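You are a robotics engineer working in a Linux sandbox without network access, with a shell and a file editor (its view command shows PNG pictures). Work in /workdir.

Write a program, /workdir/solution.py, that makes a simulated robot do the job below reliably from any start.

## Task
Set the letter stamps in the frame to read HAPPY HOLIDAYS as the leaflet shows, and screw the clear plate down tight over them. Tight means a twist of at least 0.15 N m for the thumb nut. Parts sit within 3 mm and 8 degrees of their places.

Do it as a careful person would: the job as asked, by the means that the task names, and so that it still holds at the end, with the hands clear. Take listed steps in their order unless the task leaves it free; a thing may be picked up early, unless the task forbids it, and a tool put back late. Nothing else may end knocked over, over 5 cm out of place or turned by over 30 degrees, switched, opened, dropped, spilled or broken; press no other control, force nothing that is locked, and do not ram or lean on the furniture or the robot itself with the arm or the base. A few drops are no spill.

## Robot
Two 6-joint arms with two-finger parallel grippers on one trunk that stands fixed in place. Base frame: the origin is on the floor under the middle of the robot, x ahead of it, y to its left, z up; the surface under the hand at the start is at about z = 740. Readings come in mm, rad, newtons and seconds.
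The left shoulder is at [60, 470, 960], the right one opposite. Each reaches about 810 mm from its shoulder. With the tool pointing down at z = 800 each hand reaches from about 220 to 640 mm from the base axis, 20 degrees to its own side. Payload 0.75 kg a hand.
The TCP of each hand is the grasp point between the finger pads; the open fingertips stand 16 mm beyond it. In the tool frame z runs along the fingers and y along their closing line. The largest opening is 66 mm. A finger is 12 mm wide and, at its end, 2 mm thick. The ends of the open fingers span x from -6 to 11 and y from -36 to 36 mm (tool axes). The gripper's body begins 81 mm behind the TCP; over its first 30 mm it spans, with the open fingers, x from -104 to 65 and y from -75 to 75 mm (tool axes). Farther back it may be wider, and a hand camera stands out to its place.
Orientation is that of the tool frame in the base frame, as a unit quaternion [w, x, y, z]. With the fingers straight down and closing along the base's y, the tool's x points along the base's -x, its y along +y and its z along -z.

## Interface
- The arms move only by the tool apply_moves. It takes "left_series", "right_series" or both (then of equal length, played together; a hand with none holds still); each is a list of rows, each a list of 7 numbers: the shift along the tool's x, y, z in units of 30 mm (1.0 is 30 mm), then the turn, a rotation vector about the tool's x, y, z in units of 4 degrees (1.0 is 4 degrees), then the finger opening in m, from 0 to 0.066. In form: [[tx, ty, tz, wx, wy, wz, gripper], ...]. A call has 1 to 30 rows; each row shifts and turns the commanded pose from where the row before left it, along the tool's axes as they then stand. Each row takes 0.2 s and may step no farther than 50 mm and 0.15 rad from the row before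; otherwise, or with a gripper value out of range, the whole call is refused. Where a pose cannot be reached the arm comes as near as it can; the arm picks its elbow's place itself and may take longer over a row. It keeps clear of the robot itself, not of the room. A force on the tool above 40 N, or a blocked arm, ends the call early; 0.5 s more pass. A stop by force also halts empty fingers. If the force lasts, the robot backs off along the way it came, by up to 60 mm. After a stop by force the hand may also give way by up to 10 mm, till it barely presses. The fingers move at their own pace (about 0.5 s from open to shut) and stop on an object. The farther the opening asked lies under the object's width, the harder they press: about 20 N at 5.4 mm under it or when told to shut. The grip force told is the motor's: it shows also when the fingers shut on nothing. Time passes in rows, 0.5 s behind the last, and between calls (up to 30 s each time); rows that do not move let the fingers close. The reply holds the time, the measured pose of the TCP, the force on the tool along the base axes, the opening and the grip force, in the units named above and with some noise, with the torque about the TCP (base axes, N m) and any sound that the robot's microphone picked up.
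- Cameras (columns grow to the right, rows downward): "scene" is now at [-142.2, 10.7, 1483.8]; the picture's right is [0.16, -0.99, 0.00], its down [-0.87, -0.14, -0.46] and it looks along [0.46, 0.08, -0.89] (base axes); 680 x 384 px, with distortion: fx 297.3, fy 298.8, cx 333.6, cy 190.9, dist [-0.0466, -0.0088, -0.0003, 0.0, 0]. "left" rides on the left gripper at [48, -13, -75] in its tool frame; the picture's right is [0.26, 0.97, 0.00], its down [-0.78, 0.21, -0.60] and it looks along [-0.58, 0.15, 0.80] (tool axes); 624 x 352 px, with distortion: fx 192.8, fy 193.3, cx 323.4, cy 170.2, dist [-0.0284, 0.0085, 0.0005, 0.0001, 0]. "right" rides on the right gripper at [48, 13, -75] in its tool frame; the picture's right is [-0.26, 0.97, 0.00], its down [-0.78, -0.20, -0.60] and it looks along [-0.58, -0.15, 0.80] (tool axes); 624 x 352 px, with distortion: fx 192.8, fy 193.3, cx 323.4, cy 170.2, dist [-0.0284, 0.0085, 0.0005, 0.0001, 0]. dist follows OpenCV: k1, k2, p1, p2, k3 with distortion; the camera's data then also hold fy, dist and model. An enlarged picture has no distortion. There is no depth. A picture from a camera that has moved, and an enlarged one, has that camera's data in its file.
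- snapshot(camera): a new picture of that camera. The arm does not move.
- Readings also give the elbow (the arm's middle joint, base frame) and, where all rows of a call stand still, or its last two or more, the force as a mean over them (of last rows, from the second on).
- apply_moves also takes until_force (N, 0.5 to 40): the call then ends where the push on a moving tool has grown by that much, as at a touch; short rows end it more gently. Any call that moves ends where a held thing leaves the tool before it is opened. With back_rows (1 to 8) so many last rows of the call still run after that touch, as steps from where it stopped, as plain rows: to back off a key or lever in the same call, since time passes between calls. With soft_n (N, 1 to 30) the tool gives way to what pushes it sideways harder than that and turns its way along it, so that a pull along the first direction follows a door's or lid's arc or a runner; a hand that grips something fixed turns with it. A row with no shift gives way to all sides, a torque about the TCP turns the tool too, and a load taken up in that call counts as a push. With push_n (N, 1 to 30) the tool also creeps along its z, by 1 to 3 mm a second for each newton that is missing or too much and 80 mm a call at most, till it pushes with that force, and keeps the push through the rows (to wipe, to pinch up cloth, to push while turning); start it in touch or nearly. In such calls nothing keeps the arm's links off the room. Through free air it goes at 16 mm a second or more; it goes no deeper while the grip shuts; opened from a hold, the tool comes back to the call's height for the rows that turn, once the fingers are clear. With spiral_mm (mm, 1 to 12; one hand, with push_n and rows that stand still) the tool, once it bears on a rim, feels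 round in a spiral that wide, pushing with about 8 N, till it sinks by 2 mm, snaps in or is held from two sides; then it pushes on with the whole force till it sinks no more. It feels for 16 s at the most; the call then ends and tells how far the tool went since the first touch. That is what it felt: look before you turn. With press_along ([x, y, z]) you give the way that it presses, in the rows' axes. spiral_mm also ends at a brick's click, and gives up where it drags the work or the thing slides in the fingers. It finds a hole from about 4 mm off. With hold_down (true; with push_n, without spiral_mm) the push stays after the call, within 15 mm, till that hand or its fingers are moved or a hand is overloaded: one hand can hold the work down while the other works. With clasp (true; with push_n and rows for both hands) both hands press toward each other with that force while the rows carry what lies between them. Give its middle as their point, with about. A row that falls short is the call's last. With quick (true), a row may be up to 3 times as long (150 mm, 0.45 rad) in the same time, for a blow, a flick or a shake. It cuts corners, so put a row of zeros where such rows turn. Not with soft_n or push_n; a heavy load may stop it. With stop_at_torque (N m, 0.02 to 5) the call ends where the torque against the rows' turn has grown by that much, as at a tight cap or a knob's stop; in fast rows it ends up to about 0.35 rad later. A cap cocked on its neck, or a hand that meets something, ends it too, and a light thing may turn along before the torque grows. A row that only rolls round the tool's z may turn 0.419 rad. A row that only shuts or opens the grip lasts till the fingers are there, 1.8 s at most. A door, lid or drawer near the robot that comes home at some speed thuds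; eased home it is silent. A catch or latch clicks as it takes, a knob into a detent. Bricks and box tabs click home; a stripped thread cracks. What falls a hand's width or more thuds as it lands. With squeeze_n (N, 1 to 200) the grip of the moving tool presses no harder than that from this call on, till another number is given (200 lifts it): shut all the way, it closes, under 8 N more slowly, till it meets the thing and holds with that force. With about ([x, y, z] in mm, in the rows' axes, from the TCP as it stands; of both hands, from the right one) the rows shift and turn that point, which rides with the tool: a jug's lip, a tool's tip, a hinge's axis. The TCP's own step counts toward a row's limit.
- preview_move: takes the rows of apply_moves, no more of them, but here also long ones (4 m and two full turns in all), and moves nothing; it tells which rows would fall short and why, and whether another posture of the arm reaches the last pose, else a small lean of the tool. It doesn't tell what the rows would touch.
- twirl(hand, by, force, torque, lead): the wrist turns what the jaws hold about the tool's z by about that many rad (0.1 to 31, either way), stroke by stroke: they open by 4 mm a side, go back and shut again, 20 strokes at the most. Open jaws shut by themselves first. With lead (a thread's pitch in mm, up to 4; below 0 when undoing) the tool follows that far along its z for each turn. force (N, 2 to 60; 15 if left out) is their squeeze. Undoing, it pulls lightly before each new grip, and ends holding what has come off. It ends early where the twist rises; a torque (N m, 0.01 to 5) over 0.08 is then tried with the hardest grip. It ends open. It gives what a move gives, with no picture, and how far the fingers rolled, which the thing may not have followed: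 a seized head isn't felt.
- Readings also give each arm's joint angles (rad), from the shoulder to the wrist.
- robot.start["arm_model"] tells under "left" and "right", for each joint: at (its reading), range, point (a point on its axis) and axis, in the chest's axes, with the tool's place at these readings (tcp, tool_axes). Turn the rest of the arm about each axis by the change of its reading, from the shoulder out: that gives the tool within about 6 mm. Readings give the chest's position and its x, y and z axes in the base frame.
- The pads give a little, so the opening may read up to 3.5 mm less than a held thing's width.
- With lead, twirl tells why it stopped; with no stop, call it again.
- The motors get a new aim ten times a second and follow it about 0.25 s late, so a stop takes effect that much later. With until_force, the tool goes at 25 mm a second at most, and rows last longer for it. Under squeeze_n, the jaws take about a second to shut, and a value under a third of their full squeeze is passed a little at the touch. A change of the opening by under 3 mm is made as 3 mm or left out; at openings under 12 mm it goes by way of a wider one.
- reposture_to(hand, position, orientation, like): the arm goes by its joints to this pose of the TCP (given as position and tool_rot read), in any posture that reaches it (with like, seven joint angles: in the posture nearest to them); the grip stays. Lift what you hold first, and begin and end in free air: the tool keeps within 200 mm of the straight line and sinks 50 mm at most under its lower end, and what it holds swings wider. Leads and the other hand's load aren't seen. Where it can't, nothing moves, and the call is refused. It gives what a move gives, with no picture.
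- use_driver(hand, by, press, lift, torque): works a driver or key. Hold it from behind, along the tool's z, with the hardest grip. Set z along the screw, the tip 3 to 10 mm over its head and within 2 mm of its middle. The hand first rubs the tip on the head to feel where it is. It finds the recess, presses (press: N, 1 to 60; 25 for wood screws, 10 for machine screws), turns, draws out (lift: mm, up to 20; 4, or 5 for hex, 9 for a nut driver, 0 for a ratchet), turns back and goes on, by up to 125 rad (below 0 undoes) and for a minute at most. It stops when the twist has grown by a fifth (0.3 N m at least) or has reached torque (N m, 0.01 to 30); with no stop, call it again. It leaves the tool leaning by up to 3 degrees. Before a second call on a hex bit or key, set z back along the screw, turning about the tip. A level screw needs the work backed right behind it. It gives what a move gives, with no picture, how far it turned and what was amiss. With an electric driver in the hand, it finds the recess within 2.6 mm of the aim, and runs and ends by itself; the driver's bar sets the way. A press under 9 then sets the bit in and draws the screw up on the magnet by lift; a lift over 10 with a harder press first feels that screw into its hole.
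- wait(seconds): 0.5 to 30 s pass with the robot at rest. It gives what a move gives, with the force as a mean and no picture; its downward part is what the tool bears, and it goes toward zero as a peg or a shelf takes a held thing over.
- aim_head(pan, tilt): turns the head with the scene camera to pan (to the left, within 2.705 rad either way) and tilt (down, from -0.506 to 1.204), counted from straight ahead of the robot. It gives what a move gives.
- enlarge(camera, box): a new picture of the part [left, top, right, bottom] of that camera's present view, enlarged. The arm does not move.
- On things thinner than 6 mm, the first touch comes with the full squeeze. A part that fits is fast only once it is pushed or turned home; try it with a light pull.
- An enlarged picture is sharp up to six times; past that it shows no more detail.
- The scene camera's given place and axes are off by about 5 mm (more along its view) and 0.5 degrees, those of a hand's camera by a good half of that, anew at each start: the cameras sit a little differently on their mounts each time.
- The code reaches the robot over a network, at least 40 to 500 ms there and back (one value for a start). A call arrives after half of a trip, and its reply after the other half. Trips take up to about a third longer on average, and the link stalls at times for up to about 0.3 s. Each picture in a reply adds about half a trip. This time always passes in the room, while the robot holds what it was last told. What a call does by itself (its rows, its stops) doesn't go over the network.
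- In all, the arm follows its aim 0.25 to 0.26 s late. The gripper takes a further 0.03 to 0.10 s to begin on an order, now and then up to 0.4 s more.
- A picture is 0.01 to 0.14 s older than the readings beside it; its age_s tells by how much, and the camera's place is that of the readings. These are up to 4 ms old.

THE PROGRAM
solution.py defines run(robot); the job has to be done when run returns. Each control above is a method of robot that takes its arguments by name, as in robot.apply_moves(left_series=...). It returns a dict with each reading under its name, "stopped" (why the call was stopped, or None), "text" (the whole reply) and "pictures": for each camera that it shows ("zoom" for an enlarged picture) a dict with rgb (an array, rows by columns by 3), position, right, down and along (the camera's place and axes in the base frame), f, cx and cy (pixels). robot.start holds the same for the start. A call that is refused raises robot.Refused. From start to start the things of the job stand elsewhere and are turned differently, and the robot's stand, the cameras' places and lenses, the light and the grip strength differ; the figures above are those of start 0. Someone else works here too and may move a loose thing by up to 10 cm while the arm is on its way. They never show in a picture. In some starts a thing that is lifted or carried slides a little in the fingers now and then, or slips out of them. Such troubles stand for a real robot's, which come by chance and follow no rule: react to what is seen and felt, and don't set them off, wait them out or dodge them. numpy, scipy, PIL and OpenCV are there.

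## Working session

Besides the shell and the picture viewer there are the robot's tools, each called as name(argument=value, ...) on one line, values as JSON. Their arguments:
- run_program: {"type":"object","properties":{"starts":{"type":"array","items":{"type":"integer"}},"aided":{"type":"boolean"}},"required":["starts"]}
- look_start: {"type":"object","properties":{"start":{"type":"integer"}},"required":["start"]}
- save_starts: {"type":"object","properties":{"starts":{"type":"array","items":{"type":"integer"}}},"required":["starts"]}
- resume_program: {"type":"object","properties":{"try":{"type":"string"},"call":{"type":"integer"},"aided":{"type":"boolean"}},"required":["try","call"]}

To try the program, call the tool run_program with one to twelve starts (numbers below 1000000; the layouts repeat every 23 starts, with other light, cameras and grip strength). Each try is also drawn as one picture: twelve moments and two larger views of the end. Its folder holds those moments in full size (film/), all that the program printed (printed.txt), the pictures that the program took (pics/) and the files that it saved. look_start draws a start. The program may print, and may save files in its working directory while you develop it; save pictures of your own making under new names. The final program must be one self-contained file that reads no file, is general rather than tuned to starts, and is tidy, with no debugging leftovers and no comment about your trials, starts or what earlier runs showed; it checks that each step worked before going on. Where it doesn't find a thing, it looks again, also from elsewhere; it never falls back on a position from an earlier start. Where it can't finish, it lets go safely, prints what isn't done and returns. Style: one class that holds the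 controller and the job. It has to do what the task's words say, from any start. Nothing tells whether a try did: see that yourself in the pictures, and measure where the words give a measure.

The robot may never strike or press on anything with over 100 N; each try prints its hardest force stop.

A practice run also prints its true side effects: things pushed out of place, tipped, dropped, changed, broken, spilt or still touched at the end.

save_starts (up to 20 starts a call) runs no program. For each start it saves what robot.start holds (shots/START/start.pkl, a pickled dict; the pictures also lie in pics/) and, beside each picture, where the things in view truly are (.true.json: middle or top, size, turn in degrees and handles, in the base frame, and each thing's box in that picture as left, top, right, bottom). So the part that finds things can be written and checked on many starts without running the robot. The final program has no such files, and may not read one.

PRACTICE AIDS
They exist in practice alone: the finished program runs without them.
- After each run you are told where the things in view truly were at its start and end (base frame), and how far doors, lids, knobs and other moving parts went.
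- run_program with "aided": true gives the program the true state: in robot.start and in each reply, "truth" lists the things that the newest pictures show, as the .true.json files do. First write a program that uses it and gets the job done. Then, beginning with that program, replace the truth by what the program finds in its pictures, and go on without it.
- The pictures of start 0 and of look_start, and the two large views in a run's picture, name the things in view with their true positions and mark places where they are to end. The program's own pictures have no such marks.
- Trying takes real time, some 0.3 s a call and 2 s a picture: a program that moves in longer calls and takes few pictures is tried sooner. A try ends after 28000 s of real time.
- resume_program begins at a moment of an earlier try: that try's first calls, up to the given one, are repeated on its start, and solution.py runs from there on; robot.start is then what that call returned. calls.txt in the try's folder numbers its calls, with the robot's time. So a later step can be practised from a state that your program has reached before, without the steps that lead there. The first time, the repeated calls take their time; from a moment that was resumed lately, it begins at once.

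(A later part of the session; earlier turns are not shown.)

```bash
cd /workdir && cat dev/src/40_survey.py dev/src/50_plan.py
```

```text
    # ---------------------------------------------------------------- finding the things

    def around(self, view, point, radius, but=None):
        """The known things that may hide something at this point from the view, and the hand that took it."""
        eye, found = view.pose[:3, 3], []
        for thing in self.things:
            if thing is not but and thing.pose is not None:
                share = np.clip((thing.pose[:3, 3] - point) @ (eye - point) / norm(eye - point) ** 2, 0, 1)
                if norm(point + share * (eye - point) - thing.pose[:3, 3]) < radius + thing.model.radius:
                    found.append(thing)
        return found + view.fingers

    def floor(self, point, sunk=False):
        """The height that a thing rests at here; a sunk one hangs by its head in a hole of the rack or the frame."""
        for fixture in (self.frame, self.rack, self.tray):
            if fixture.pose is not None:
                local = apply(inv(fixture.pose), [point[0], point[1], fixture.pose[2, 3]])[0]
                if (abs(local[:2]) < fixture.model.solids[0].points[:, :2].max(0)).all():
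                    return fixture.pose[2, 3] - (16 if sunk and fixture is not self.tray else 0)
        return TABLE

    def find_fixture(self, view, thing):
        """Look for the frame, the rack, the tray or the leaflet all over the overview. True if found."""
        middle, radius, headings = (480, 0), 420, np.arange(0, thing.model.period, 3 * DEG)
        if thing is self.leaflet:
            middle, radius, headings = (700, 0), 250, np.arange(-130, -50, 2) * DEG
        guesses = shift(*middle, TABLE) @ turn("z", headings) @ thing.model.rests[0]
        sighting = self.match(view, thing.model, guesses, radius, [], FLAT, coarse=2)
        if sighting.score > 0.35:
            self.adopt(thing, sighting)
        return sighting.score > 0.35

    def colour_spots(self, view, model):
        """Pixels where a patch of the thing's colour stands out, the clearest first."""
        size = view.f / (view.pose[2, 3] - TABLE) * 2.5
        small = cv2.resize(view.rgb, None, fx=1 / size, fy=1 / size, interpolation=cv2.INTER_AREA)
        alike = self.likeness(view, small, model.colour).astype(np.float32)
        spots = cv2.GaussianBlur(alike, (0, 0), 2.5)
        if model.radius < 50:
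            spots -= 0.7 * cv2.GaussianBlur(alike, (0, 0), 8)
        rows, columns = np.nonzero((spots >= cv2.dilate(spots, np.ones((7, 7)))) & (spots > 0.1))
        return (np.c_[columns, rows][np.argsort(-spots[rows, columns])] + 0.5) * size - 0.5

    def find_part(self, view, thing):
        """Look for a stamp, a nut or the plate all over a view from above, upright first. True if found."""
        model, best = thing.model, Bag(score=0.0)
        spots = []
        for pixel in self.colour_spots(view, model):
            point = self.cast(view, pixel, TABLE + 20)
            if point[0] < STAND_FRONT or abs(point[1]) > TABLE_SIDE:
                continue
            others = self.around(view, point, model.radius, thing)
            ray = np.array([self.cast(view, pixel, self.floor(point) + 5)])
            if not any(self.screened(apply(inv(other.pose), ray), apply(inv(other.pose), view.pose[:3, 3])[0],
                                     other.model.solids[0], 0).any() for other in others):
                spots.append((pixel, point, others))
        headings = np.arange(0, model.period, min(10 * DEG, 5 / model.radius))
        for rests in (model.rests[:1], model.rests[1:]):
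            for pixel, point, others in spots[:8]:
                for rest in rests:
                    sunk = model.glyph is not None and rest is model.rests[0]
                    floor = self.floor(point, sunk) + (12 if thing is self.plate and self.floor(point) > TABLE else 0)
                    x, y, _ = self.cast(view, pixel, floor + rest[2, 3])
                    turns = headings if rest[2, 2] else np.arange(0, 2 * np.pi, 10 * DEG)
                    sighting = self.match(view, model, shift(x, y, floor) @ turn("z", turns) @ rest,
                                          6 + model.radius / 3, others, LEVEL)
                    if sighting.score > best.score:
                        best = sighting
                if best.score > 0.65:
                    break
            if best.score > 0.55:
                break
        if best.score < 0.33:
            return False
        thing.votes = np.zeros(4)
        self.adopt(thing, best)
        return True

    def adopt(self, thing, sighting):
        """Take over a sighting, turned to the quarter in which the letter has read best so far."""
        thing.votes = thing.votes + sighting.votes
        quarter = int(np.argmax(thing.votes + [0.03, 0, 0, 0]))
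        thing.pose, thing.votes = sighting.pose @ turn("z", quarter * np.pi / 2), np.roll(thing.votes, -quarter)
        if thing is self.frame:
            for part in self.parts:
                if part.seat is not None:
                    part.pose = thing.pose @ part.seat

    def survey(self):
        """Check with the head camera that all things are where they were, and find those that are not."""
        view = self.overview()
        for thing in self.things:
            resting = thing.pose is not None and thing.seat is None and not self.holder(thing)
            if resting and not self.confirm(view, thing):
                thing.pose = None
        for thing in self.fixtures:
            if thing.pose is None:
                self.find_fixture(view, thing)
        for thing in sorted(self.parts, key=lambda part: part.model.name in ("stamp I", "stamp Y", "thumb nut")):
            if thing.pose is None:
                self.find_part(view, thing)

    def confirm(self, view, thing):
        others = self.around(view, thing.pose[:3, 3], thing.model.radius + 8, thing)
        sighting = self.match(view, thing.model, thing.pose[None], 8, others, FLAT)
        return sighting.score > 0.35 and apart(sighting.pose, thing.pose)[0] < 7

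    def level(self, thing):
        """The pose of a fixture, set flat on the table."""
        return shift(*thing.pose[:2, 3], TABLE) @ turn("z", heading(thing.pose)) @ thing.model.rests[0]

    def inspect(self, view, thing, radius):
        """Measure a resting part in a hand's view. False if it is not near where it was thought to be."""
        model, middle = thing.model, shift(*thing.pose[:3, 3])
        others = self.around(view, middle[:3, 3], model.radius + radius, thing)
        spins = turn("z", np.arange(-4, 5) * min(5 * DEG, 3 / model.radius))
        sighting = self.match(view, model, middle @ spins @ inv(middle) @ thing.pose, radius, others, RESTING)
        if sighting.score < 0.55 and model.radius < 50:
            ways = turn("z", np.arange(8) * np.pi / 4)
            tilts = np.vstack([np.eye(4)[None], ways @ turn("x", 15 * DEG) @ inv(ways)])
            spins = turn("z", np.arange(0, model.period, 10 * DEG))
            guesses = (middle @ tilts[:, None] @ spins @ inv(middle) @ thing.pose).reshape(-1, 4, 4)
            sighting = max(sighting, self.match(view, model, guesses, radius, others, FREE), key=lambda s: s.score)
        if sighting.score > 0.4:
            self.adopt(thing, sighting)
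        return sighting.score > 0.4

    def inspect_frame(self, view, near, radius):
        """Measure the frame in a hand's view of a point along it. False if it is not there."""
        others = self.around(view, self.frame.pose[:3, 3], 130, self.frame)
        spins = turn("z", np.linspace(-1, 1, 2 * int(radius / 4) + 1) * radius / 2 * DEG)
        guesses = self.level(self.frame) @ shift(near) @ spins @ shift(-near)
        sighting = self.match(view, self.frame.model, guesses, radius, others, FLAT)
        if sighting.score > 0.4:
            self.adopt(self.frame, sighting)
        return sighting.score > 0.4

    def inspect_grip(self, view, arm):
        """Measure in a hand's view how the held part sits in its fingers. False if it is not to be seen."""
        thing, pads = arm.held, shift(3, 0, 13)
        for swings, radius in (([0], 3), (np.arange(-45, 46, 5 if thing.model.radius < 50 else 1.5), 8)):
            guesses = self.tool(arm) @ pads @ turn("y", np.array(swings) * DEG) @ inv(pads) @ arm.grip
            sighting = self.match(view, thing.model, guesses, radius, view.fingers, FREE)
            if sighting.score > 0.55:
                break
        if sighting.score > 0.35:
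            self.adopt(thing, sighting)
            arm.grip = inv(self.tool(arm)) @ thing.pose
        return sighting.score > 0.35

    # ---------------------------------------------------------------- calibration

    def calibrate_mount(self, arm):
        """Find where a hand's camera truly sits, from its picture of the fingers. True if they were seen."""
        tool = self.tool(arm)
        view = self.hand_view(arm, apply(tool, oblong(20, 80, 5)), 12)
        fingers = view.fingers[0]
        slack = np.array([5, 5, 5, 0.002, 0.002, 0.002])
        depths = shift(*np.outer(view.pose[:3, 2], [-5, -2.5, 0, 2.5, 5]))
        sighting = self.match(view, fingers.model, depths @ fingers.pose, 8, [], slack)
        if sighting.score > 0.3:
            arm.mount = inv(sighting.pose) @ view.pose
        return sighting.score > 0.3

    def viewpoints(self, arm, point, count):
        """Well spread tool poses from which a hand's camera has a point on the table in view."""
        yaw, lean, aside, distance = np.reshape(np.meshgrid(
            np.arange(-180, 180, 20) * DEG, np.array([-20, 0, 20, 35]) * DEG, np.array([15, 30]) * DEG, [210, 300]), (4, -1))
        poses = (shift(*point) @ turn("z", yaw) @ turn("y", np.pi - lean)
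                 @ shift(distance * np.sin(aside) - 48, 0, 75 - distance * np.cos(aside)))
        joints = self.solve(arm, poses)
        room = self.headroom(self.ground().wide, poses, self.hand_points(66))
        usable = self.within(joints, -0.15) & (room > 50) & (poses[:, 2, 3] > TABLE + 110)
        poses, joints, lean = poses[usable], joints[usable] * [3, 2, 1, 1, 1, 1], lean[usable]
        chosen = list(np.argsort(abs(joints[:, 5]) + abs(lean))[:1])
        while len(chosen) < min(count, len(poses)):
            chosen.append(norm(joints[:, None] - joints[chosen], axis=2).min(1).argmax())
        return poses[sorted(chosen, key=lambda i: joints[i, 5])]

    def calibrate_arms(self):
        """Find each joint's offset, and where the fixtures truly stand, from many looks at them."""
        fixtures, looks = [self.frame, self.rack, self.tray], []
        for i, arm in enumerate(self.arms):
            for k, thing in enumerate(fixtures):
                if thing.pose is None or (k > 0 and thing.pose[1, 3] * arm.side < 0):
                    continue
                for pose in self.viewpoints(arm, thing.pose[:3, 3], 2 if k else 5):
                    self.travel(arm, pose)
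                    view = self.hand_view(arm, apply(thing.pose, thing.model.corners), 25)
                    guesses = self.level(thing) @ turn("z", np.arange(-8, 9, 2) * DEG)
                    sighting = self.match(view, thing.model, guesses, 45, view.fingers, FREE * 3)
                    if sighting.score > 0.4:
                        pose, _ = self.fit(view, thing.model, sighting.pose, view.fingers, FREE * 3)
                        looks.append((i, k, arm.joints, inv(self.tool(arm)) @ pose))
            self.check(sum(look[0] == i for look in looks) > 3, f"the {arm.name} hand's camera does not see the frame")
        guesses = np.array([np.eye(4) if thing.pose is None else self.level(thing) for thing in fixtures])

        def unpack(x):
            skews = [shift(z=15) @ from_vector(v * np.repeat([0.7, 0.005], 3)) @ shift(z=-15) for v in x[12:24].reshape(2, 6)]
            places = shift(12 * x[24:27], 12 * x[27:30], x[30:33] * [0.3, 1, 1]) @ guesses @ turn("z", x[33:] * DEG)
            return x[:12].reshape(2, 6) * JOINT_ERROR, skews, places

        def misses(x):
            offsets, skews, places = unpack(x)
            errors = [to_vector(inv(places[k]) @ self.forward(self.arms[i], joints + offsets[i]) @ skews[i] @ seen)
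                      / np.repeat([0.8, 0.003], 3) / (2 if k else 1) for i, k, joints, seen in looks]
            return np.r_[np.ravel(errors), x]

        offsets, skews, places = unpack(least_squares(misses, np.zeros(36), loss="soft_l1").x)
        for arm, offset, skew in zip(self.arms, offsets, skews):
            arm.offsets, arm.mount = offset, skew @ arm.mount
        self.calibrate_head([(fixtures[k], places[k]) for k in {look[1] for look in looks}])

    def calibrate_head(self, places):
        """Correct the head camera's pose so that it sees things where the hands have found them, and set them there."""
        seen = np.vstack([apply(inv(self.head) @ thing.pose, oblong(200, 100, 0)) for thing, _ in places])
        found = np.vstack([apply(inv(self.head) @ place, oblong(200, 100, 0)) for _, place in places])
        slack = np.array([6, 6, 9, 0.01, 0.01, 0.01])

        def misses(x):
            moved = apply(inv(from_vector(x * slack)), found)
            return np.r_[(moved[:, :2] / moved[:, 2:] * seen[:, 2:] - seen[:, :2]).ravel() / 1.5, x]

        self.head_error = self.head @ from_vector(least_squares(misses, np.zeros(6)).x * slack) @ inv(self.head)
        for thing, place in places:
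            thing.pose = place

    def prepare(self):
        """Calibrate the cameras and the arms, and find all things."""
        self.robot.aim_head(pan=0.0, tilt=0.9)
        self.head = self.camera_pose(self.robot.snapshot(camera="scene")["pictures"]["scene"])
        for arm in self.arms:
            self.anchor(arm)
            self.calibrate_mount(arm)
        view = self.overview()
        for thing in self.fixtures:
            self.find_fixture(view, thing)
        self.check(self.frame.pose is not None, "the frame is not to be seen")
        self.calibrate_arms()
        self.leaflet.pose = None
        self.survey()

    # ---------------------------------------------------------------- planning

    @staticmethod
    def pinch(lean, depth, aside=3.2):
        """The tool on a point, leaning about its closing line, with the fingertips so far beyond the point.

        The middle of the pads lies aside of the axis that the tool rolls about.
        """
        return turn("y", np.pi - lean) @ shift(-aside, 0, depth - 16.5)

    def grasps(self, model):
        """The tool poses on a part that take it by its sides, how wide it is there, and what each costs."""
        sides, leans, depths = np.reshape(np.meshgrid(
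            np.arange(len(model.sides)), np.arange(-180, 180, 10) * DEG, [3.5, 0.5, -2.5]), (3, -1))
        ways, widths = np.array(model.sides)[sides.astype(int)].T
        poses = turn("z", ways) @ self.pinch(leans, depths, 0.0 if model is self.nuts[0].model else 3.2)
        return poses, widths, (3.5 - depths) ** 2 / 9 + widths - model.width

    def strain(self, arm, poses, ground, width, steepest=STEEPEST):
        """What it costs to open the hand around this width at each pose: infinite out of reach, or where it would touch."""
        lean = np.arccos(np.clip(-poses[..., 2, 2], -1, 1))
        usable = (lean < steepest) & (abs(poses[..., 2, 1]) < 0.4)
        usable[usable] = self.within(self.solve(arm, poses[usable]))
        poses, points = poses[usable], self.finger_points(np.broadcast_to(width, usable.shape)[usable] + 10)
        joints = self.solve(arm, poses)
        margins = np.minimum(joints - JOINT_LOW, JOINT_HIGH - joints) / [0.3, 0.1, 0.4, 0.4, 0.35, 0.2]
        fingers, beside = (self.headroom(heights, poses, points) for heights in (ground.tight, ground.wide))
        body = self.headroom(ground.wide, poses, self.body_points())
        cost = ((lean[usable] / 0.6) ** 2 + 3 * (np.maximum(1 - margins, 0) ** 2).sum(-1) + np.maximum(3 - fingers, 0)
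                + np.clip(-beside / 6, 0, 1) + np.maximum(15 - body, 0) / 4)
        costs = np.full(usable.shape, np.inf)
        costs[usable] = np.where((fingers > -0.5) & (body > 0), cost, np.inf)
        return costs

    @staticmethod
    def distances(taken):
        """For each cell of the map, how far off the nearest taken cell is."""
        return cv2.distanceTransform(np.uint8(~taken), cv2.DIST_L2, 5) * MAP_CELL

    def stops(self, thing, rests, places, keep_clear=(), room=15):
        """Poses for a part on the free patches of table nearest to some places, with room around it."""
        taken = self.ground(thing).heights > TABLE
        taken[tuple(self.cells(np.reshape(keep_clear, (-1, 3))).T)] = True
        spots = np.reshape(np.meshgrid(np.arange(240, 560, 10), np.arange(-480, 490, 10)), (2, -1)).T
        spots = spots[self.distances(taken)[tuple(self.cells(spots).T)] > thing.model.radius + room]
        spots = np.unique(spots[norm(spots[:, None] - places, axis=2).argsort(0)[:1].ravel()], axis=0)
        poses = [shift(*spot, TABLE) @ turn("z", angle) @ rest for spot in spots for rest in rests
                 for angle in np.arange(0, thing.model.period if abs(rest[2, 2]) > 0.5 else 2 * np.pi, 15 * DEG)]
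        return np.reshape(poses, (-1, 4, 4))

    def holder(self, thing):
        return next((arm for arm in self.arms if arm.held is thing), None)

    def plan(self, thing, goals, steepest):
        """The next step on the cheapest way of a part to one of its goals, by way of the table where need be.

        For a resting part that is an arm and a grasp, for a held part a pose to put it at. None if there is no way.
        At a goal the part is held by its narrow sides, and the hand leans less than the steepest angle.
        """
        model, ground, holder = thing.model, self.ground(thing), self.holder(thing)
        grasps, widths, prices = self.grasps(model)
        for rests, enough in (([], REGRASP_COST + 1), (model.rests[:1], np.inf), (model.rests, np.inf)):
            poses = np.vstack([goals, self.stops(thing, rests, STOP_PLACES)])
            final = np.arange(len(poses)) < len(goals)
            limits = np.where(final[:, None], steepest * (widths == model.width), STEEPEST)
            costs = np.array([self.strain(arm, poses[:, None] @ grasps, ground, widths, limits) for arm in self.arms])
            values = np.where(final, 0, np.inf)
            for _ in range(4):
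                onward = (costs + values[:, None]).min(1) + prices
                values = np.minimum(values, (costs + onward[:, None]).min((0, 2)) + REGRASP_COST)
            if holder:
                limits = np.where(final, steepest * (self.gap(holder) < model.width + 2), STEEPEST + 0.1)
                totals = values + self.strain(holder, poses @ inv(holder.grip), ground, self.gap(holder), limits)
                step = Bag(arm=holder, pose=poses[totals.argmin()], final=final[totals.argmin()])
            else:
                totals = onward + [self.strain(arm, thing.pose @ grasps, ground, widths)
                                   + np.minimum(2 * apart(self.tool(arm), thing.pose @ grasps)[1] + arm.parked, 1)
                                   for arm in self.arms]
                i, k = np.unravel_index(totals.argmin(), totals.shape)
                step = Bag(arm=self.arms[i], pose=thing.pose @ grasps[k], width=widths[k], cost=totals.min())
            if totals.min() < enough:
                return step
        return None

    @staticmethod
    def off_work_place(poses):
        """How far each pose of the frame is from those that it is best worked on in."""
        across = abs(wrap(heading(poses) - np.pi / 2, np.pi))
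        return norm(np.maximum(abs(poses[..., :2, 3] - WORK_PLACE) - [8, 12], 0), axis=-1) + 150 * np.maximum(across - 0.1, 0)

    @staticmethod
    def trails():
        """How the frame follows a post that is drawn along: each post, and its poses after each step in each direction."""
        posts, bearings = np.reshape(np.meshgrid(STUDS, np.arange(24) * np.pi / 12), (2, -1))
        step, axle = 15.0, 80.0
        half_turn = turn("z", step / 2 * np.sign(posts) * np.sin(bearings) / (abs(posts) + axle))
        trails = [half_turn @ shift(step * np.cos(bearings), step * np.sin(bearings) * axle / (abs(posts) + axle)) @ half_turn]
        for _ in range(13):
            trails.append(trails[-1] @ trails[0])
        return posts, np.stack(trails, 1)

    def plan_haul(self):
        """A way for the frame to its work place, as stages of a post to draw and the poses that the frame passes."""
        posts, trails = self.trails()
        rim = np.vstack([np.linspace(a, b, 12) for a, b in zip(oblong(230, 90, 0), np.roll(oblong(230, 90, 0), 1, 0))])
        maps = [self.distances(self.heights(things) > TABLE) for things in (self.fixtures[1:], self.loose_parts())]
        least = min(15.0, maps[0][tuple(self.cells(apply(self.frame.pose, rim)).T)].min() - 2)
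        shoulders = np.array([arm.shoulder[:2, 3] for arm in self.arms])[:, None, None, None]
        beam, finished = [Bag(pose=self.level(self.frame), cost=0.0, stages=[])], []
        for _ in range(5):
            starts = np.array([way.pose for way in beam])
            poses = np.concatenate([np.broadcast_to(starts[:, None, None], (len(beam), len(posts), 1, 4, 4)),
                                    starts[:, None, None] @ trails], 2)
            cells = self.cells(apply(poses, rim))
            fixed, parts = (distance[cells[..., 0], cells[..., 1]].min(-1) for distance in maps)
            hands = (poses @ shift(posts[:, None]))[..., :2, 3]
            reached = (norm(hands - shoulders, axis=-1) < 625) & (hands[..., 0] > STAND_FRONT + 55)
            usable = np.logical_and.accumulate((fixed > least) & reached, -1).any(0)
            usable[..., 1:] &= abs(heading(trails)) < 50 * DEG
            tolls = 15 + np.maximum(25 - fixed, 0) + np.maximum(20 - parts, 0)
            costs = np.array([way.cost for way in beam])[:, None, None] + 100 + np.cumsum(tolls, -1)
            off = self.off_work_place(poses)
            merits = np.where(usable, costs + 6 * off, np.inf)
            merits[..., 0] = np.inf
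            order = np.argsort(merits, None)[:np.isfinite(merits).sum()]
            places = np.c_[poses[..., :2, 3].reshape(-1, 2) / 20, heading(poses).ravel() / 0.15].round()
            order = order[np.sort(np.unique(places[order], axis=0, return_index=True)[1])][:70]
            beam = [Bag(pose=poses[i, j, k], cost=costs[i, j, k], off=off[i, j, k],
                        stages=beam[i].stages + [(posts[j], poses[i, j, :k + 1])])
                    for i, j, k in zip(*np.unravel_index(order, merits.shape))]
            finished += beam
            if not beam:
                break
        return min(finished, key=lambda way: way.cost + 40 * way.off).stages if finished else []
```

```bash
cd /workdir && cat dev/src/60_handle.py dev/wrap.py dev/sol_job1.py; cat tools/sub.py tools/build.py; cat dev/dv.py
```

```text
    # ---------------------------------------------------------------- handling

    def reach_to(self, arm, pose, across):
        self.glide(arm, pose)
        self.settle(arm, pose, across)

    def rise(self, arm, height=HOVER):
        self.glide(arm, shift(z=height) @ self.tool(arm), free=False)

    def grip(self, arm, pose, width):
        """Come straight down to a pose from above it, and shut the fingers on something of this width."""
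        arm.gap = width + 10
        self.reach_to(arm, shift(z=HOVER - 10) @ pose, 1.5)
        self.glide(arm, pose, 5.0)
        self.check(apart(self.tool(arm), pose)[0] < 6, "the fingers are held up")
        self.settle(arm, pose, 0.8)
        self.check(width - 4 < self.set_gap(arm, 0.0) < width + 3, "the fingers have missed it")

    def let_go(self, arm):
        arm.held = None
        self.set_gap(arm, min(self.gap(arm) + 11, 66))
        self.rise(arm)

    def pick(self, thing, goals, steepest):
        """Look at a resting part from close by, and lift it by the grasp that suits its way to a goal."""
        step = self.plan(thing, goals, steepest)
        for _ in range(3):
            arm = step.arm if step else self.arms[int(thing.pose[1, 3] < 0)]
            poses = [shift(z=HOVER) @ step.pose] if step else self.viewpoints(arm, thing.pose[:3, 3], 1)
            self.check(len(poses), "it is out of reach")
            arm.gap = 56.0
            self.travel(arm, poses[0])
            if not self.inspect(self.hand_view(arm, apply(thing.pose, thing.model.corners), 14), thing, 14):
                thing.pose = None
            self.check(thing.pose is not None, "it is not where it was")
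            step = self.plan(thing, goals, steepest)
            self.check(step, "no grasp leads to its place")
            if step.arm is arm and apart(poses[0], step.pose)[1] < 22 * DEG:
                self.grip(arm, step.pose, step.width)
                arm.held, arm.grip, thing.seat = thing, inv(self.tool(arm)) @ thing.pose, None
                self.rise(arm)
                return self.look_at_grip(arm)
        self.check(False, "no grasp holds good")

    def look_at_grip(self, arm):
        view = self.hand_view(arm, apply(arm.held.pose, arm.held.model.corners), 8)
        self.check(self.inspect_grip(view, arm), "it is not to be seen in the fingers")

    def put_down(self, arm, pose):
        """Set the held part on the table."""
        self.look_at_grip(arm)
        self.reach_to(arm, shift(z=5) @ pose @ inv(arm.grip), 1.0)
        self.glide(arm, shift(z=-2) @ pose @ inv(arm.grip), 2.5, free=False)
        thing = arm.held
        self.let_go(arm)
        thing.pose = shift(*thing.pose[:3, 3] * [1, 1, 0] - pose[:3, 3] * [1, 1, 0]) @ pose

    def carry(self, thing, goals, height, steepest=STEEPEST):
        """Bring a part over one of its goals, setting it down for a new grasp as needed. Returns the arm and that goal."""
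        for _ in range(5):
            if not self.holder(thing):
                self.pick(thing, goals, steepest)
            step = self.plan(thing, goals, steepest)
            self.check(step, "there is no place to put it")
            self.travel(step.arm, shift(z=height if step.final else HOVER) @ step.pose @ inv(step.arm.grip))
            if step.final:
                return step.arm, step.pose
            self.put_down(step.arm, step.pose)
        self.check(False, "no grasp leads to its place")

    def look_at_seat(self, arm, thing, seat, radius):
        """Measure the frame around a seat in it. Returns the view."""
        corners = thing.model.corners
        view = self.hand_view(arm, np.vstack([apply(thing.pose, corners), apply(self.frame.pose @ seat, corners)]), 28)
        if arm.held:
            self.check(self.inspect_grip(view, arm), "it is not to be seen in the fingers")
        if not self.inspect_frame(view, seat[0, 3], radius):
            self.frame.pose = None
        self.check(self.frame.pose is not None, "the frame is not where it was")
        return view

    def line_up(self, arm, seat, height):
        """Hold the part so far above its seat, lined up by eye. Returns the tool's pose with the part seated."""
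        for radius, across in ((8, 1.0), (3, 0.5)):
            self.look_at_seat(arm, arm.held, seat, radius)
            seated = self.frame.pose @ seat @ inv(arm.grip)
            if apart(self.tool(arm), shift(z=height) @ seated)[0] > 3:
                self.glide(arm, shift(z=height) @ seated, 5.0)
            self.settle(arm, shift(z=height) @ seated, across, 0.6 * across / arm.held.model.radius)
        return seated

    def sink(self, arm, pose, slack):
        """Lower the tool gently to a pose, and check that it gets to within so much of that height."""
        self.glide(arm, pose, 2.5, free=False)
        self.check(self.tool(arm)[2, 3] - pose[2, 3] < slack, "it does not go down")

    def confirm_seat(self, arm, thing, seats):
        """Check by eye that a part has come to rest in one of these seats."""
        view = self.look_at_seat(arm, thing, seats[0], 3)
        if not self.inspect(view, thing, 4):
            thing.pose = None
        self.check(thing.pose is not None, "it is not in its place")
        distances, angles = apart(self.frame.pose @ seats, thing.pose)
        self.check(distances[angles.argmin()] < 2 and angles.min() < 6 * DEG, "it does not sit right")
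        thing.seat = seats[angles.argmin()]

    # ---------------------------------------------------------------- the job

    def loose_parts(self):
        return [part for part in self.parts if part.seat is None and part.pose is not None]

    def aside_poses(self, part, keep_clear):
        return self.stops(part, part.model.rests[:1], ASIDE_PLACES, keep_clear, 45)

    def set_aside(self, part, keep_clear):
        self.put_down(*self.carry(part, self.aside_poses(part, keep_clear), HOVER))

    def choose(self, parts, goals, steepest=STEEPEST):
        """The loose one of these parts that is easiest to bring to a goal. Its neighbours are moved if need be."""
        for _ in range(4):
            loose = [part for part in parts if part.seat is None and part.pose is not None]
            self.check(loose, "it is not to be found")
            for part in loose:
                if self.holder(part):
                    return part
            steps = [self.plan(part, goals, steepest) for part in loose]
            if any(steps):
                return loose[np.argmin([step.cost if step else np.inf for step in steps])]
            near = sorted(self.loose_parts(), key=lambda part: apart(part.pose, loose[0].pose)[0] - part.model.radius)
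            near = [part for part in near[:3] if part is not loose[0]
                    and self.plan(part, self.aside_poses(part, loose[0].pose[:3, 3]), STEEPEST)]
            self.check(near, "no grasp leads to its place")
            self.set_aside(near[0], loose[0].pose[:3, 3])
        self.check(False, "no grasp leads to its place")

    def set_stamp(self, letter, x, y):
        stamps = [stamp for stamp in self.stamps if stamp.model.name[-1] == letter]
        seats = shift(x, y, 7) @ turn("z", np.arange(0, 2 * np.pi, stamps[0].model.period))
        stamp = self.choose(stamps, self.frame.pose @ seats)
        arm, goal = self.carry(stamp, self.frame.pose @ seats, 16 + 25)
        seated = self.line_up(arm, inv(self.frame.pose) @ goal, 16 + 3)
        self.sink(arm, shift(z=9) @ seated, 4.5)
        self.sink(arm, shift(z=-1.5) @ seated, 6)
        self.let_go(arm)
        self.confirm_seat(arm, stamp, seats)

    def set_plate(self):
        seats = shift(z=14 + 18) @ turn("z", [0, np.pi])
        arm, goal = self.carry(self.choose([self.plate], self.frame.pose @ seats), self.frame.pose @ seats, 16 + 15)
        seated = self.line_up(arm, inv(self.frame.pose) @ goal, 16 + 4)
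        self.sink(arm, shift(z=9) @ seated, 4.5)
        self.sink(arm, shift(z=-1.5) @ seated, 6)
        self.let_go(arm)
        self.confirm_seat(arm, self.plate, seats)

    def draw_frame(self, post, path):
        """Take the frame by a post and draw it along a path, as far as one grasp lasts."""
        ways, leans = np.reshape(np.meshgrid(np.arange(0, 360, 15) * DEG, np.arange(-20, 41, 10) * DEG), (2, -1))
        grasps, ground = shift(post, 0, 7.5) @ turn("z", ways) @ self.pinch(leans, 3.5), self.ground(self.frame)
        costs = np.array([self.strain(arm, path[:, None] @ grasps, ground, 20) for arm in self.arms])
        costs = np.maximum.accumulate(costs, 1)
        pull = np.diff(apply(path[[0, -1]], [post, 0, 0])[:, 0], axis=0)[0]
        sideways = abs((path[len(path) // 2] @ grasps)[:, :3, 0] @ pull / norm(pull))
        i, k = np.unravel_index((np.minimum(costs, 20).mean(1) + 2 * sideways).argmin(), costs[:, 0].shape)
        arm, grasp, path = self.arms[i], grasps[k], path[np.isfinite(costs[i, :, k])]
        self.check(len(path) > 1, "no hand reaches the post")
        arm.gap = 56.0
        self.travel(arm, shift(z=HOVER + 15) @ path[0] @ grasp)
        self.look_at_post(arm, post, 12)
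        path = self.frame.pose @ inv(path[0]) @ path
        self.grip(arm, path[0] @ grasp, 16)
        fine = np.array([a @ from_vector(to_vector(inv(a) @ b) * share) for a, b in zip(path, path[1:]) for share in (0.5, 1)])
        self.frame.pose = None
        self.drive(arm, self.solve(arm, fine @ grasp), free=False)
        self.adopt(self.frame, Bag(pose=self.tool(arm) @ inv(grasp), votes=0))
        self.let_go(arm)
        self.look_at_post(arm, post, 20)

    def look_at_post(self, arm, post, radius):
        view = self.hand_view(arm, apply(self.frame.pose, oblong(130, 90, 0, post / 2)), radius)
        if not self.inspect_frame(view, post, radius):
            self.frame.pose = None
        self.check(self.frame.pose is not None, "the frame is not where it was")

    def haul_frame(self):
        """Bring the frame to its work place, first setting aside the parts that are in its way."""
        for _ in range(20):
            if self.off_work_place(self.frame.pose) < 12:
                return
            stages = self.plan_haul()
            self.check(stages, "there is no way for the frame")
            area = np.reshape(np.meshgrid(np.linspace(-115, 115, 24), np.linspace(-45, 45, 10), [0]), (3, -1)).T
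            swept = apply(np.vstack([path for _, path in stages]), area).reshape(-1, 3)
            in_way = [part for part in self.loose_parts() if norm(swept[:, :2] - part.pose[:2, 3], axis=1).min() < 25]
            if in_way:
                self.set_aside(in_way[0], swept)
            else:
                self.draw_frame(*stages[0])
        self.check(False, "the frame does not get to its work place")

    def recover(self):
        """Get the hands clear after a step has gone wrong, and look for what is missing."""
        for arm in self.arms:
            if not arm.parked and self.tool(arm)[2, 3] < TABLE + 100:
                self.rise(arm, 20) if arm.held else self.let_go(arm)
        if any(thing.pose is None for thing in [self.frame] + self.parts):
            self.survey()

    def attempt(self, name, step, *arguments):
        """Do a step, and try again where it goes wrong."""
        for tries in range(4):
            try:
                if tries:
                    self.recover()
                return step(*arguments)
            except RuntimeError as error:
                trouble = f"{name}: {error}"
                print(trouble)
        self.check(False, trouble)
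"""development wrapper: logging subclass"""
import sys,os,faulthandler,traceback; sys.path.insert(0,'/workdir/dev')
from dv import *
def f1(x): return np.round(np.asarray(x,float),1).tolist()
def PT(T): return 'None' if T is None else f"{f1(T[:3,3])} y{heading(T)/DEG:.1f} t{np.arccos(np.clip(T[2,2],-1,1))/DEG:.1f}"
class Dev(StampSetter):
    def __init__(s,robot,limit=3000):
        faulthandler.dump_traceback_later(limit,exit=True)
        s.out=open('log.txt','w');s.n=0;s.calls=0;os.makedirs('ov',exist_ok=True);s.tag='';s.truth=[];s.trace=[];s.drives=[]
        class Count:
            start=robot.start;Refused=robot.Refused
            def __getattr__(c,k):
                def f(**kw):
                    s.calls+=1;r=getattr(robot,k)(**kw)
                    if r.get('truth'): s.truth=r['truth']
                    if k in('apply_moves','twirl','wait','reposture_to'): s.trace.append((s.calls,k,kw,{a:b for a,b in r.items() if a not in('pictures','text','truth')}))
                    if r.get('stopped'): s.log('STOPPED',k,r['stopped'])
                    if 'sound' in r['text'] or 'heard' in r['text']: s.log('SOUND',[l for l in r['text'].split('\n') if 'sound' in l or 'heard' in l])
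                    return r
                return f
        super().__init__(Count())
    def log(s,*a): print(f"[{s.calls} {s.reply['time_s']:.0f}s]",*a,file=s.out,flush=True)
    def match(s,view,model,guesses,radius,others,slack,coarse=1):
        r=super().match(view,model,guesses,radius,others,slack,coarse);s.lastmatch=(view,model,r,others,guesses)
        if view.fingers:
            s.n+=1;g=guesses[len(guesses)//2]
            s.log(f"  m{s.n}",getattr(model,'name','fingers'),f"{r.score:.2f}",*([PT(r.pose),'d',f1(r.pose[:3,3]-g[:3,3]),f"{apart(r.pose,g)[1]/DEG:.1f}"]+(['v',f1(r.votes)] if r.votes.any() else [])+s.true(model,r.pose) if r.score else []))
            cv2.imwrite(f'ov/{s.n}.jpg',draw(s,view,[(model,r.pose if r.score else g)],others))
            pickle.dump((view.rgb,view.pose,view.f,view.centre,getattr(model,'name','fingers'),guesses,radius,slack,[(getattr(o.model,'name',None),o.pose) for o in others],s.reply.get('left_finger_gap'),s.reply.get('right_finger_gap')),open(f'ov/{s.n}.pkl','wb'))
        return r
    def survey(s):
        old=[t.pose for t in s.things];super().survey()
        s.log('SURVEY','; '.join(f"{t.model.name} {PT(t.pose)}" for t,o in zip(s.things,old) if t.pose is None or o is None or norm(o-t.pose)>3))
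        s.n+=1;cv2.imwrite(f'ov/{s.n}.jpg',draw(s,s.ov,[(t.model,t.pose) for t in s.things if t.pose is not None],gamma=1));s.log(f'  overview m{s.n}')
    def overview(s): s.ov=super().overview();return s.ov
    def settle(s,arm,pose,*a,**k):
        c=s.calls;e0=pose[:3,3]-s.tool(arm)[:3,3];r=super().settle(arm,pose,*a,**k)
        s.log('  settle',s.calls-c,f1(e0),'->',f1(pose[:3,3]-s.tool(arm)[:3,3]),f"{apart(pose,s.tool(arm))[1]/DEG:.2f}");return r
    def dump(s,name='state.pkl'):
        pickle.dump(dict(arms=[{k:([id(t) for t in s.things].index(id(v)) if k=='held' and v else v) for k,v in vars(a).items()} for a in s.arms],things=[{k:v for k,v in vars(t).items() if k!='model'} for t in s.things],rest={k:v for k,v in vars(s).items() if isinstance(v,np.ndarray)},calls=s.calls),open(name,'wb'))
    def restore(s,name):
        d=load(name)
        for a,v in zip(s.arms,d['arms']): vars(a).update(v);a.held=s.things[a.held] if a.held else None
        for t,v in zip(s.things,d['things']): vars(t).update(v)
        vars(s).update(d['rest'])
    def true(s,model,T):
        if not s.truth or not hasattr(model,'name'): return []
        key=COL[model.name[-1]] if model.glyph is not None else model.name.split()[-1]
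        c=[t for t in s.truth if key in t['name'] and 'centre' in t]
        if not c: return []
        t=min(c,key=lambda t:norm(np.array(t['centre'])-T[:3,3]));return ['TRUE',f1(t['centre']),t.get('yaw')]
    def send(s,arm,commands):
        c0,q0,t0=arm.command,arm.joints,s.reply['time_s'];super().send(arm,commands)
        s.drives.append(dict(call=s.calls,arm=arm.name,c0=c0,q0=q0,t0=t0,c=np.array(commands),q=arm.joints,t=s.reply['time_s'],held=arm.held and arm.held.model.name,free=s.free))
    free=False
    def drive(s,arm,path,free=True):
        s.free=free;super().drive(arm,path,free);s.free=False
    def plan(s,thing,goals,steepest):
        t=time.time();p=super().plan(thing,goals,steepest);T=p and (p.pose@inv(p.arm.grip) if p.arm.held else p.pose)
        s.log(' plan',thing.model.name,*([p.arm.name,'lean %.0f'%(np.arccos(min(1,-T[2,2]))/DEG*np.sign(-T[2,0])),getattr(p,'final','depth %.1f w%.0f'%(16.5-(inv(T)@thing.pose)[2,3],getattr(p,'width',0))),PT(p.pose) if p.arm.held else '',np.round(s.solve(p.arm,T),2).tolist()] if p else ['NONE']),'%.1fs'%(time.time()-t));return p
    def sink(s,arm,pose,slack):
        try: super().sink(arm,pose,slack)
        finally: s.log('  sink miss',f1(s.tool(arm)[:3,3]-pose[:3,3]),'F',s.reply[arm.name+'_wrist_force'])
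    def set_gap(s,arm,gap):
        r=super().set_gap(arm,gap);s.log('  gap',gap and round(gap),r,s.reply[arm.name+'_gripper_force']);return r
    def inspect_grip(s,view,arm):
        g=arm.grip;r=super().inspect_grip(view,arm);v=to_vector(arm.grip@inv(g));s.log('  grip',r,f1(arm.grip[:3,3]),'moved',f1(arm.grip[:3,3]-g[:3,3]),f1(v[3:]/DEG));return r
    def check(s,c,trouble):
        if not c: s.log('!!! TROUBLE',trouble)
        super().check(c,trouble)
    def attempt(s,name,*a):
        s.log('=====',name);s.dump(f'state{s.calls}.pkl')
        try: return super().attempt(name,*a)
        finally: pickle.dump((s.trace,s.drives),open('trace.pkl','wb'))
    def draw_frame(s,post,path):
        s.log(' DRAW',post,len(path),PT(path[0]),'->',PT(path[-1]));super().draw_frame(post,path);s.log(' DRAWN',PT(s.frame.pose))
    def calibrate_arms(s):
        super().calibrate_arms()
        for a in s.arms: s.log(a.name,'off',a.offsets/DEG,'mount',to_vector(inv(a.told_mount)@a.mount)*[1,1,1,57,57,57])
        s.log('head',to_vector(inv(s.head)@s.head_error@s.head)*[1,1,1,57,57,57],[PT(t.pose) for t in s.fixtures])
import sys; sys.path.insert(0,'/workdir/dev')
from wrap import *
def run(robot):
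    S=Dev(robot,3000)
    try:
        S.attempt('prepare',S.prepare)
        S.attempt('haul',S.haul_frame)
        for l,x,y in POCKETS: S.attempt(l,S.set_stamp,l,x,y)
        S.attempt('plate',S.set_plate)
    except RuntimeError as e: print('gave up',e)
    S.dump()
import glob
def sub(old,new,count=1):
    hits=[p for p in sorted(glob.glob('/workdir/dev/src/*.py')) if old in open(p).read()]
    assert len(hits)==1,(len(hits),old[:80])
    s=open(hits[0]).read();assert count==0 or s.count(old)==count,(s.count(old),old[:80])
    open(hits[0],'w').write(s.replace(old,new))
def method(name,new):
    """replace a whole method (with decorator) by new text"""
    import re
    for p in sorted(glob.glob('/workdir/dev/src/*.py')):
        s=open(p).read();m=re.search(r'(    @staticmethod\n)?    def '+name+r'\(.*?\n(?=\n    (def |@|# -)|\n*\Z|\n\ndef )',s,re.S)
        if m:
            new=new.strip('\n');s=s[:m.start()]+(new+'\n' if new else '')+s[m.end()+(0 if new else 1):];open(p,'w').write(s);return
    raise KeyError(name)
def build(): open('/workdir/dev/job.py','w').write(''.join(open(p).read() for p in sorted(glob.glob('/workdir/dev/src/*.py'))))
import glob
parts=sorted(glob.glob('/workdir/dev/src/*.py'))
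open('/workdir/dev/job.py','w').write(''.join(open(p).read() for p in parts))
import sys,pickle,json,glob,time; sys.path.insert(0,'/workdir/dev')
from job import *
np.set_printoptions(precision=2,suppress=True,linewidth=200)
def VO(p,pose=None): return bare().view_of(p,StampSetter.camera_pose(p) if pose is None else pose)
def load(f): return pickle.load(open(f,'rb'))
def bare(): return StampSetter.__new__(StampSetter)
def draw(S,view,items,others=(),sc=1,crop=None,gamma=.75):
    im=cv2.resize((255*(view.rgb[...,::-1]/255.)**gamma).astype(np.uint8),None,fx=sc,fy=sc,interpolation=cv2.INTER_CUBIC);A=[]
    for m,T in items:
        _,px,_=S.outline(view,m,T,others);A.append(px)
        for u in px: cv2.circle(im,tuple(np.round(((u+.5)*sc-.5)*16).astype(int)),14,(0,0,255),-1,cv2.LINE_AA,4)
    if crop:
        c=S.project(view,items[0][1][:3,3])[0]*sc
        im=cv2.getRectSubPix(im,(crop,crop) if np.isscalar(crop) else crop,(float(np.round(c[0])),float(np.round(c[1]))))
    return im
def grid(ims,cols,out='/workdir/view/a.png'):
    h=max(i.shape[0] for i in ims);w=max(i.shape[1] for i in ims);M=np.zeros(((len(ims)+cols-1)//cols*h,cols*w,3),np.uint8)
    for k,i in enumerate(ims): M[k//cols*h:k//cols*h+i.shape[0],k%cols*w:k%cols*w+i.shape[1]]=i
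    cv2.imwrite(out,M)
def truth(s): return json.load(open(glob.glob(f'/workdir/shots/{s}/pics/*scene.true.json')[0]))['things']
def mosaic(s,f=1250):
    pics=[load(f'/workdir/runs/005_start{s}/t{i}.pkl')['pic'] for i in range(6)]
    lo=np.min([(-p['cx']*f/p['f'],-p['cy']*f/p['f']) for p in pics],0);hi=np.max([((680-p['cx'])*f/p['f'],(384-p['cy'])*f/p['f']) for p in pics],0)
    size=tuple((hi-lo).astype(int));out=np.zeros((size[1],size[0],3),np.uint8)
    for p in pics:
        k=f/p['f'];M=np.array([[k,0,-p['cx']*k-lo[0]],[0,k,-p['cy']*k-lo[1]]])
        cv2.warpAffine(np.ascontiguousarray(p['rgb']),M,size,out,cv2.INTER_LINEAR,cv2.BORDER_TRANSPARENT)
    return VO(dict(pics[0],rgb=out,f=f,cx=-lo[0],cy=-lo[1]))
def topdown(pics,k=1.3):
    pose=shift(*pics[0]['position'])@turn('z',-np.pi/2)@turn('x',np.pi);f=k*(pose[2,3]-TABLE)
    c=np.array([(700-pose[1,3])*k,(880-pose[0,3])*k]);size=(int(1400*k),int(700*k));K=np.array([[f,0,c[0]],[0,f,c[1]],[0,0,1]])
    out=np.zeros((size[1],size[0],3),np.uint8)+np.median(pics[1]['rgb'].reshape(-1,3),0).astype(np.uint8)
    for p in pics:
        v=VO(p);Kp=np.array([[v.f,0,v.centre[0]],[0,v.f,v.centre[1]],[0,0,1]])
        cv2.warpPerspective(np.ascontiguousarray(p['rgb']),K@pose[:3,:3].T@v.pose[:3,:3]@inv(Kp),size,out,cv2.INTER_LINEAR,cv2.BORDER_TRANSPARENT)
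    return VO(dict(rgb=out,f=f,cx=c[0],cy=c[1]),pose)
COL=dict(H='green',A='red',P='pink',Y='brown',O='orange',L='purple',I='yellow',D='blue',S='teal')
def furnish(S):
    mk=lambda m:Bag(model=m,pose=None,votes=np.zeros(4),score=0)
    S.frame,S.rack,S.tray,S.leaflet,S.plate=[mk(f()) for f in(S.frame_model,S.rack_model,S.tray_model,S.leaflet_model,S.plate_model)]
    S.stamps=[mk(S.stamp_model(l)) for l,_,_ in POCKETS];S.nuts=[mk(S.nut_model()) for _ in STUDS]
    S.things=[S.frame,S.rack,S.tray,S.leaflet,S.plate]+S.stamps+S.nuts
def fixed_view(S,s):
    v=topdown([load(f'/workdir/runs/005_start{s}/t{i}.pkl')['pic'] for i in range(6)])
    F=[t for t in truth(s) if 'frame' in t['name']][0];T0=shift(*F['centre'][:2],756.5)@turn('z',F['yaw']*DEG);m=S.frame_model()
    T=S.match(v,m,np.array([T0]),30,[],np.array([10,10,10,.004,.004,.2])).pose
    for _ in range(2): T,sc=S.fit(v,m,T,[],np.array([10,10,10,.002,.002,.2]))
    v.pose=shift(*(T0-T)[:3,3])@v.pose
    return v,(T0-T)[:3,3],to_vector(T@inv(T0))[3:]/DEG,sc
def rv(f):
    d=load(f);rgb,pose,fo,c=d[:4]
    return bare().view_of(dict(rgb=rgb,f=fo,cx=c[0],cy=c[1]),pose),*d[4:]
def pic(f):
    p=json.load(open(f+'.json'));p['rgb']=cv2.imread(f+'.png')[...,::-1].copy();return p
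def scat(x,y,c=None,title='',w=400,h=300):
    im=np.full((h,w,3),255,np.uint8);x=np.array(x,float);y=np.array(y,float);c=np.zeros(len(x)) if c is None else np.array(c,float)
    x0,x1,y0,y1=x.min(),x.max()+1e-9,y.min(),y.max()+1e-9;U=lambda a:int(40+(a-x0)/(x1-x0)*(w-50));V=lambda a:int(h-20-(a-y0)/(y1-y0)*(h-40))
    for lo,hi,ax in((x0,x1,0),(y0,y1,1)):
        st=10**np.floor(np.log10((hi-lo)/2.5));st*=1 if (hi-lo)/st<8 else 2 if (hi-lo)/st<14 else 5
        for t in np.arange(np.ceil(lo/st)*st,hi,st):
            cv2.line(im,*(((U(t),0),(U(t),h-20)) if ax==0 else ((40,V(t)),(w,V(t)))),(215,215,215));cv2.putText(im,'%g'%round(t,4),(U(t)-8,h-5) if ax==0 else (2,V(t)+4),0,.38,(0,0,0))
    col=cv2.applyColorMap(np.uint8(255*(c-c.min())/(np.ptp(c)+1e-9))[None],cv2.COLORMAP_JET)[0]
    for a,b,k in zip(x,y,col): cv2.circle(im,(U(a),V(b)),2,k.tolist(),-1)
    cv2.putText(im,title,(45,12),0,.45,(0,0,0));return im
```

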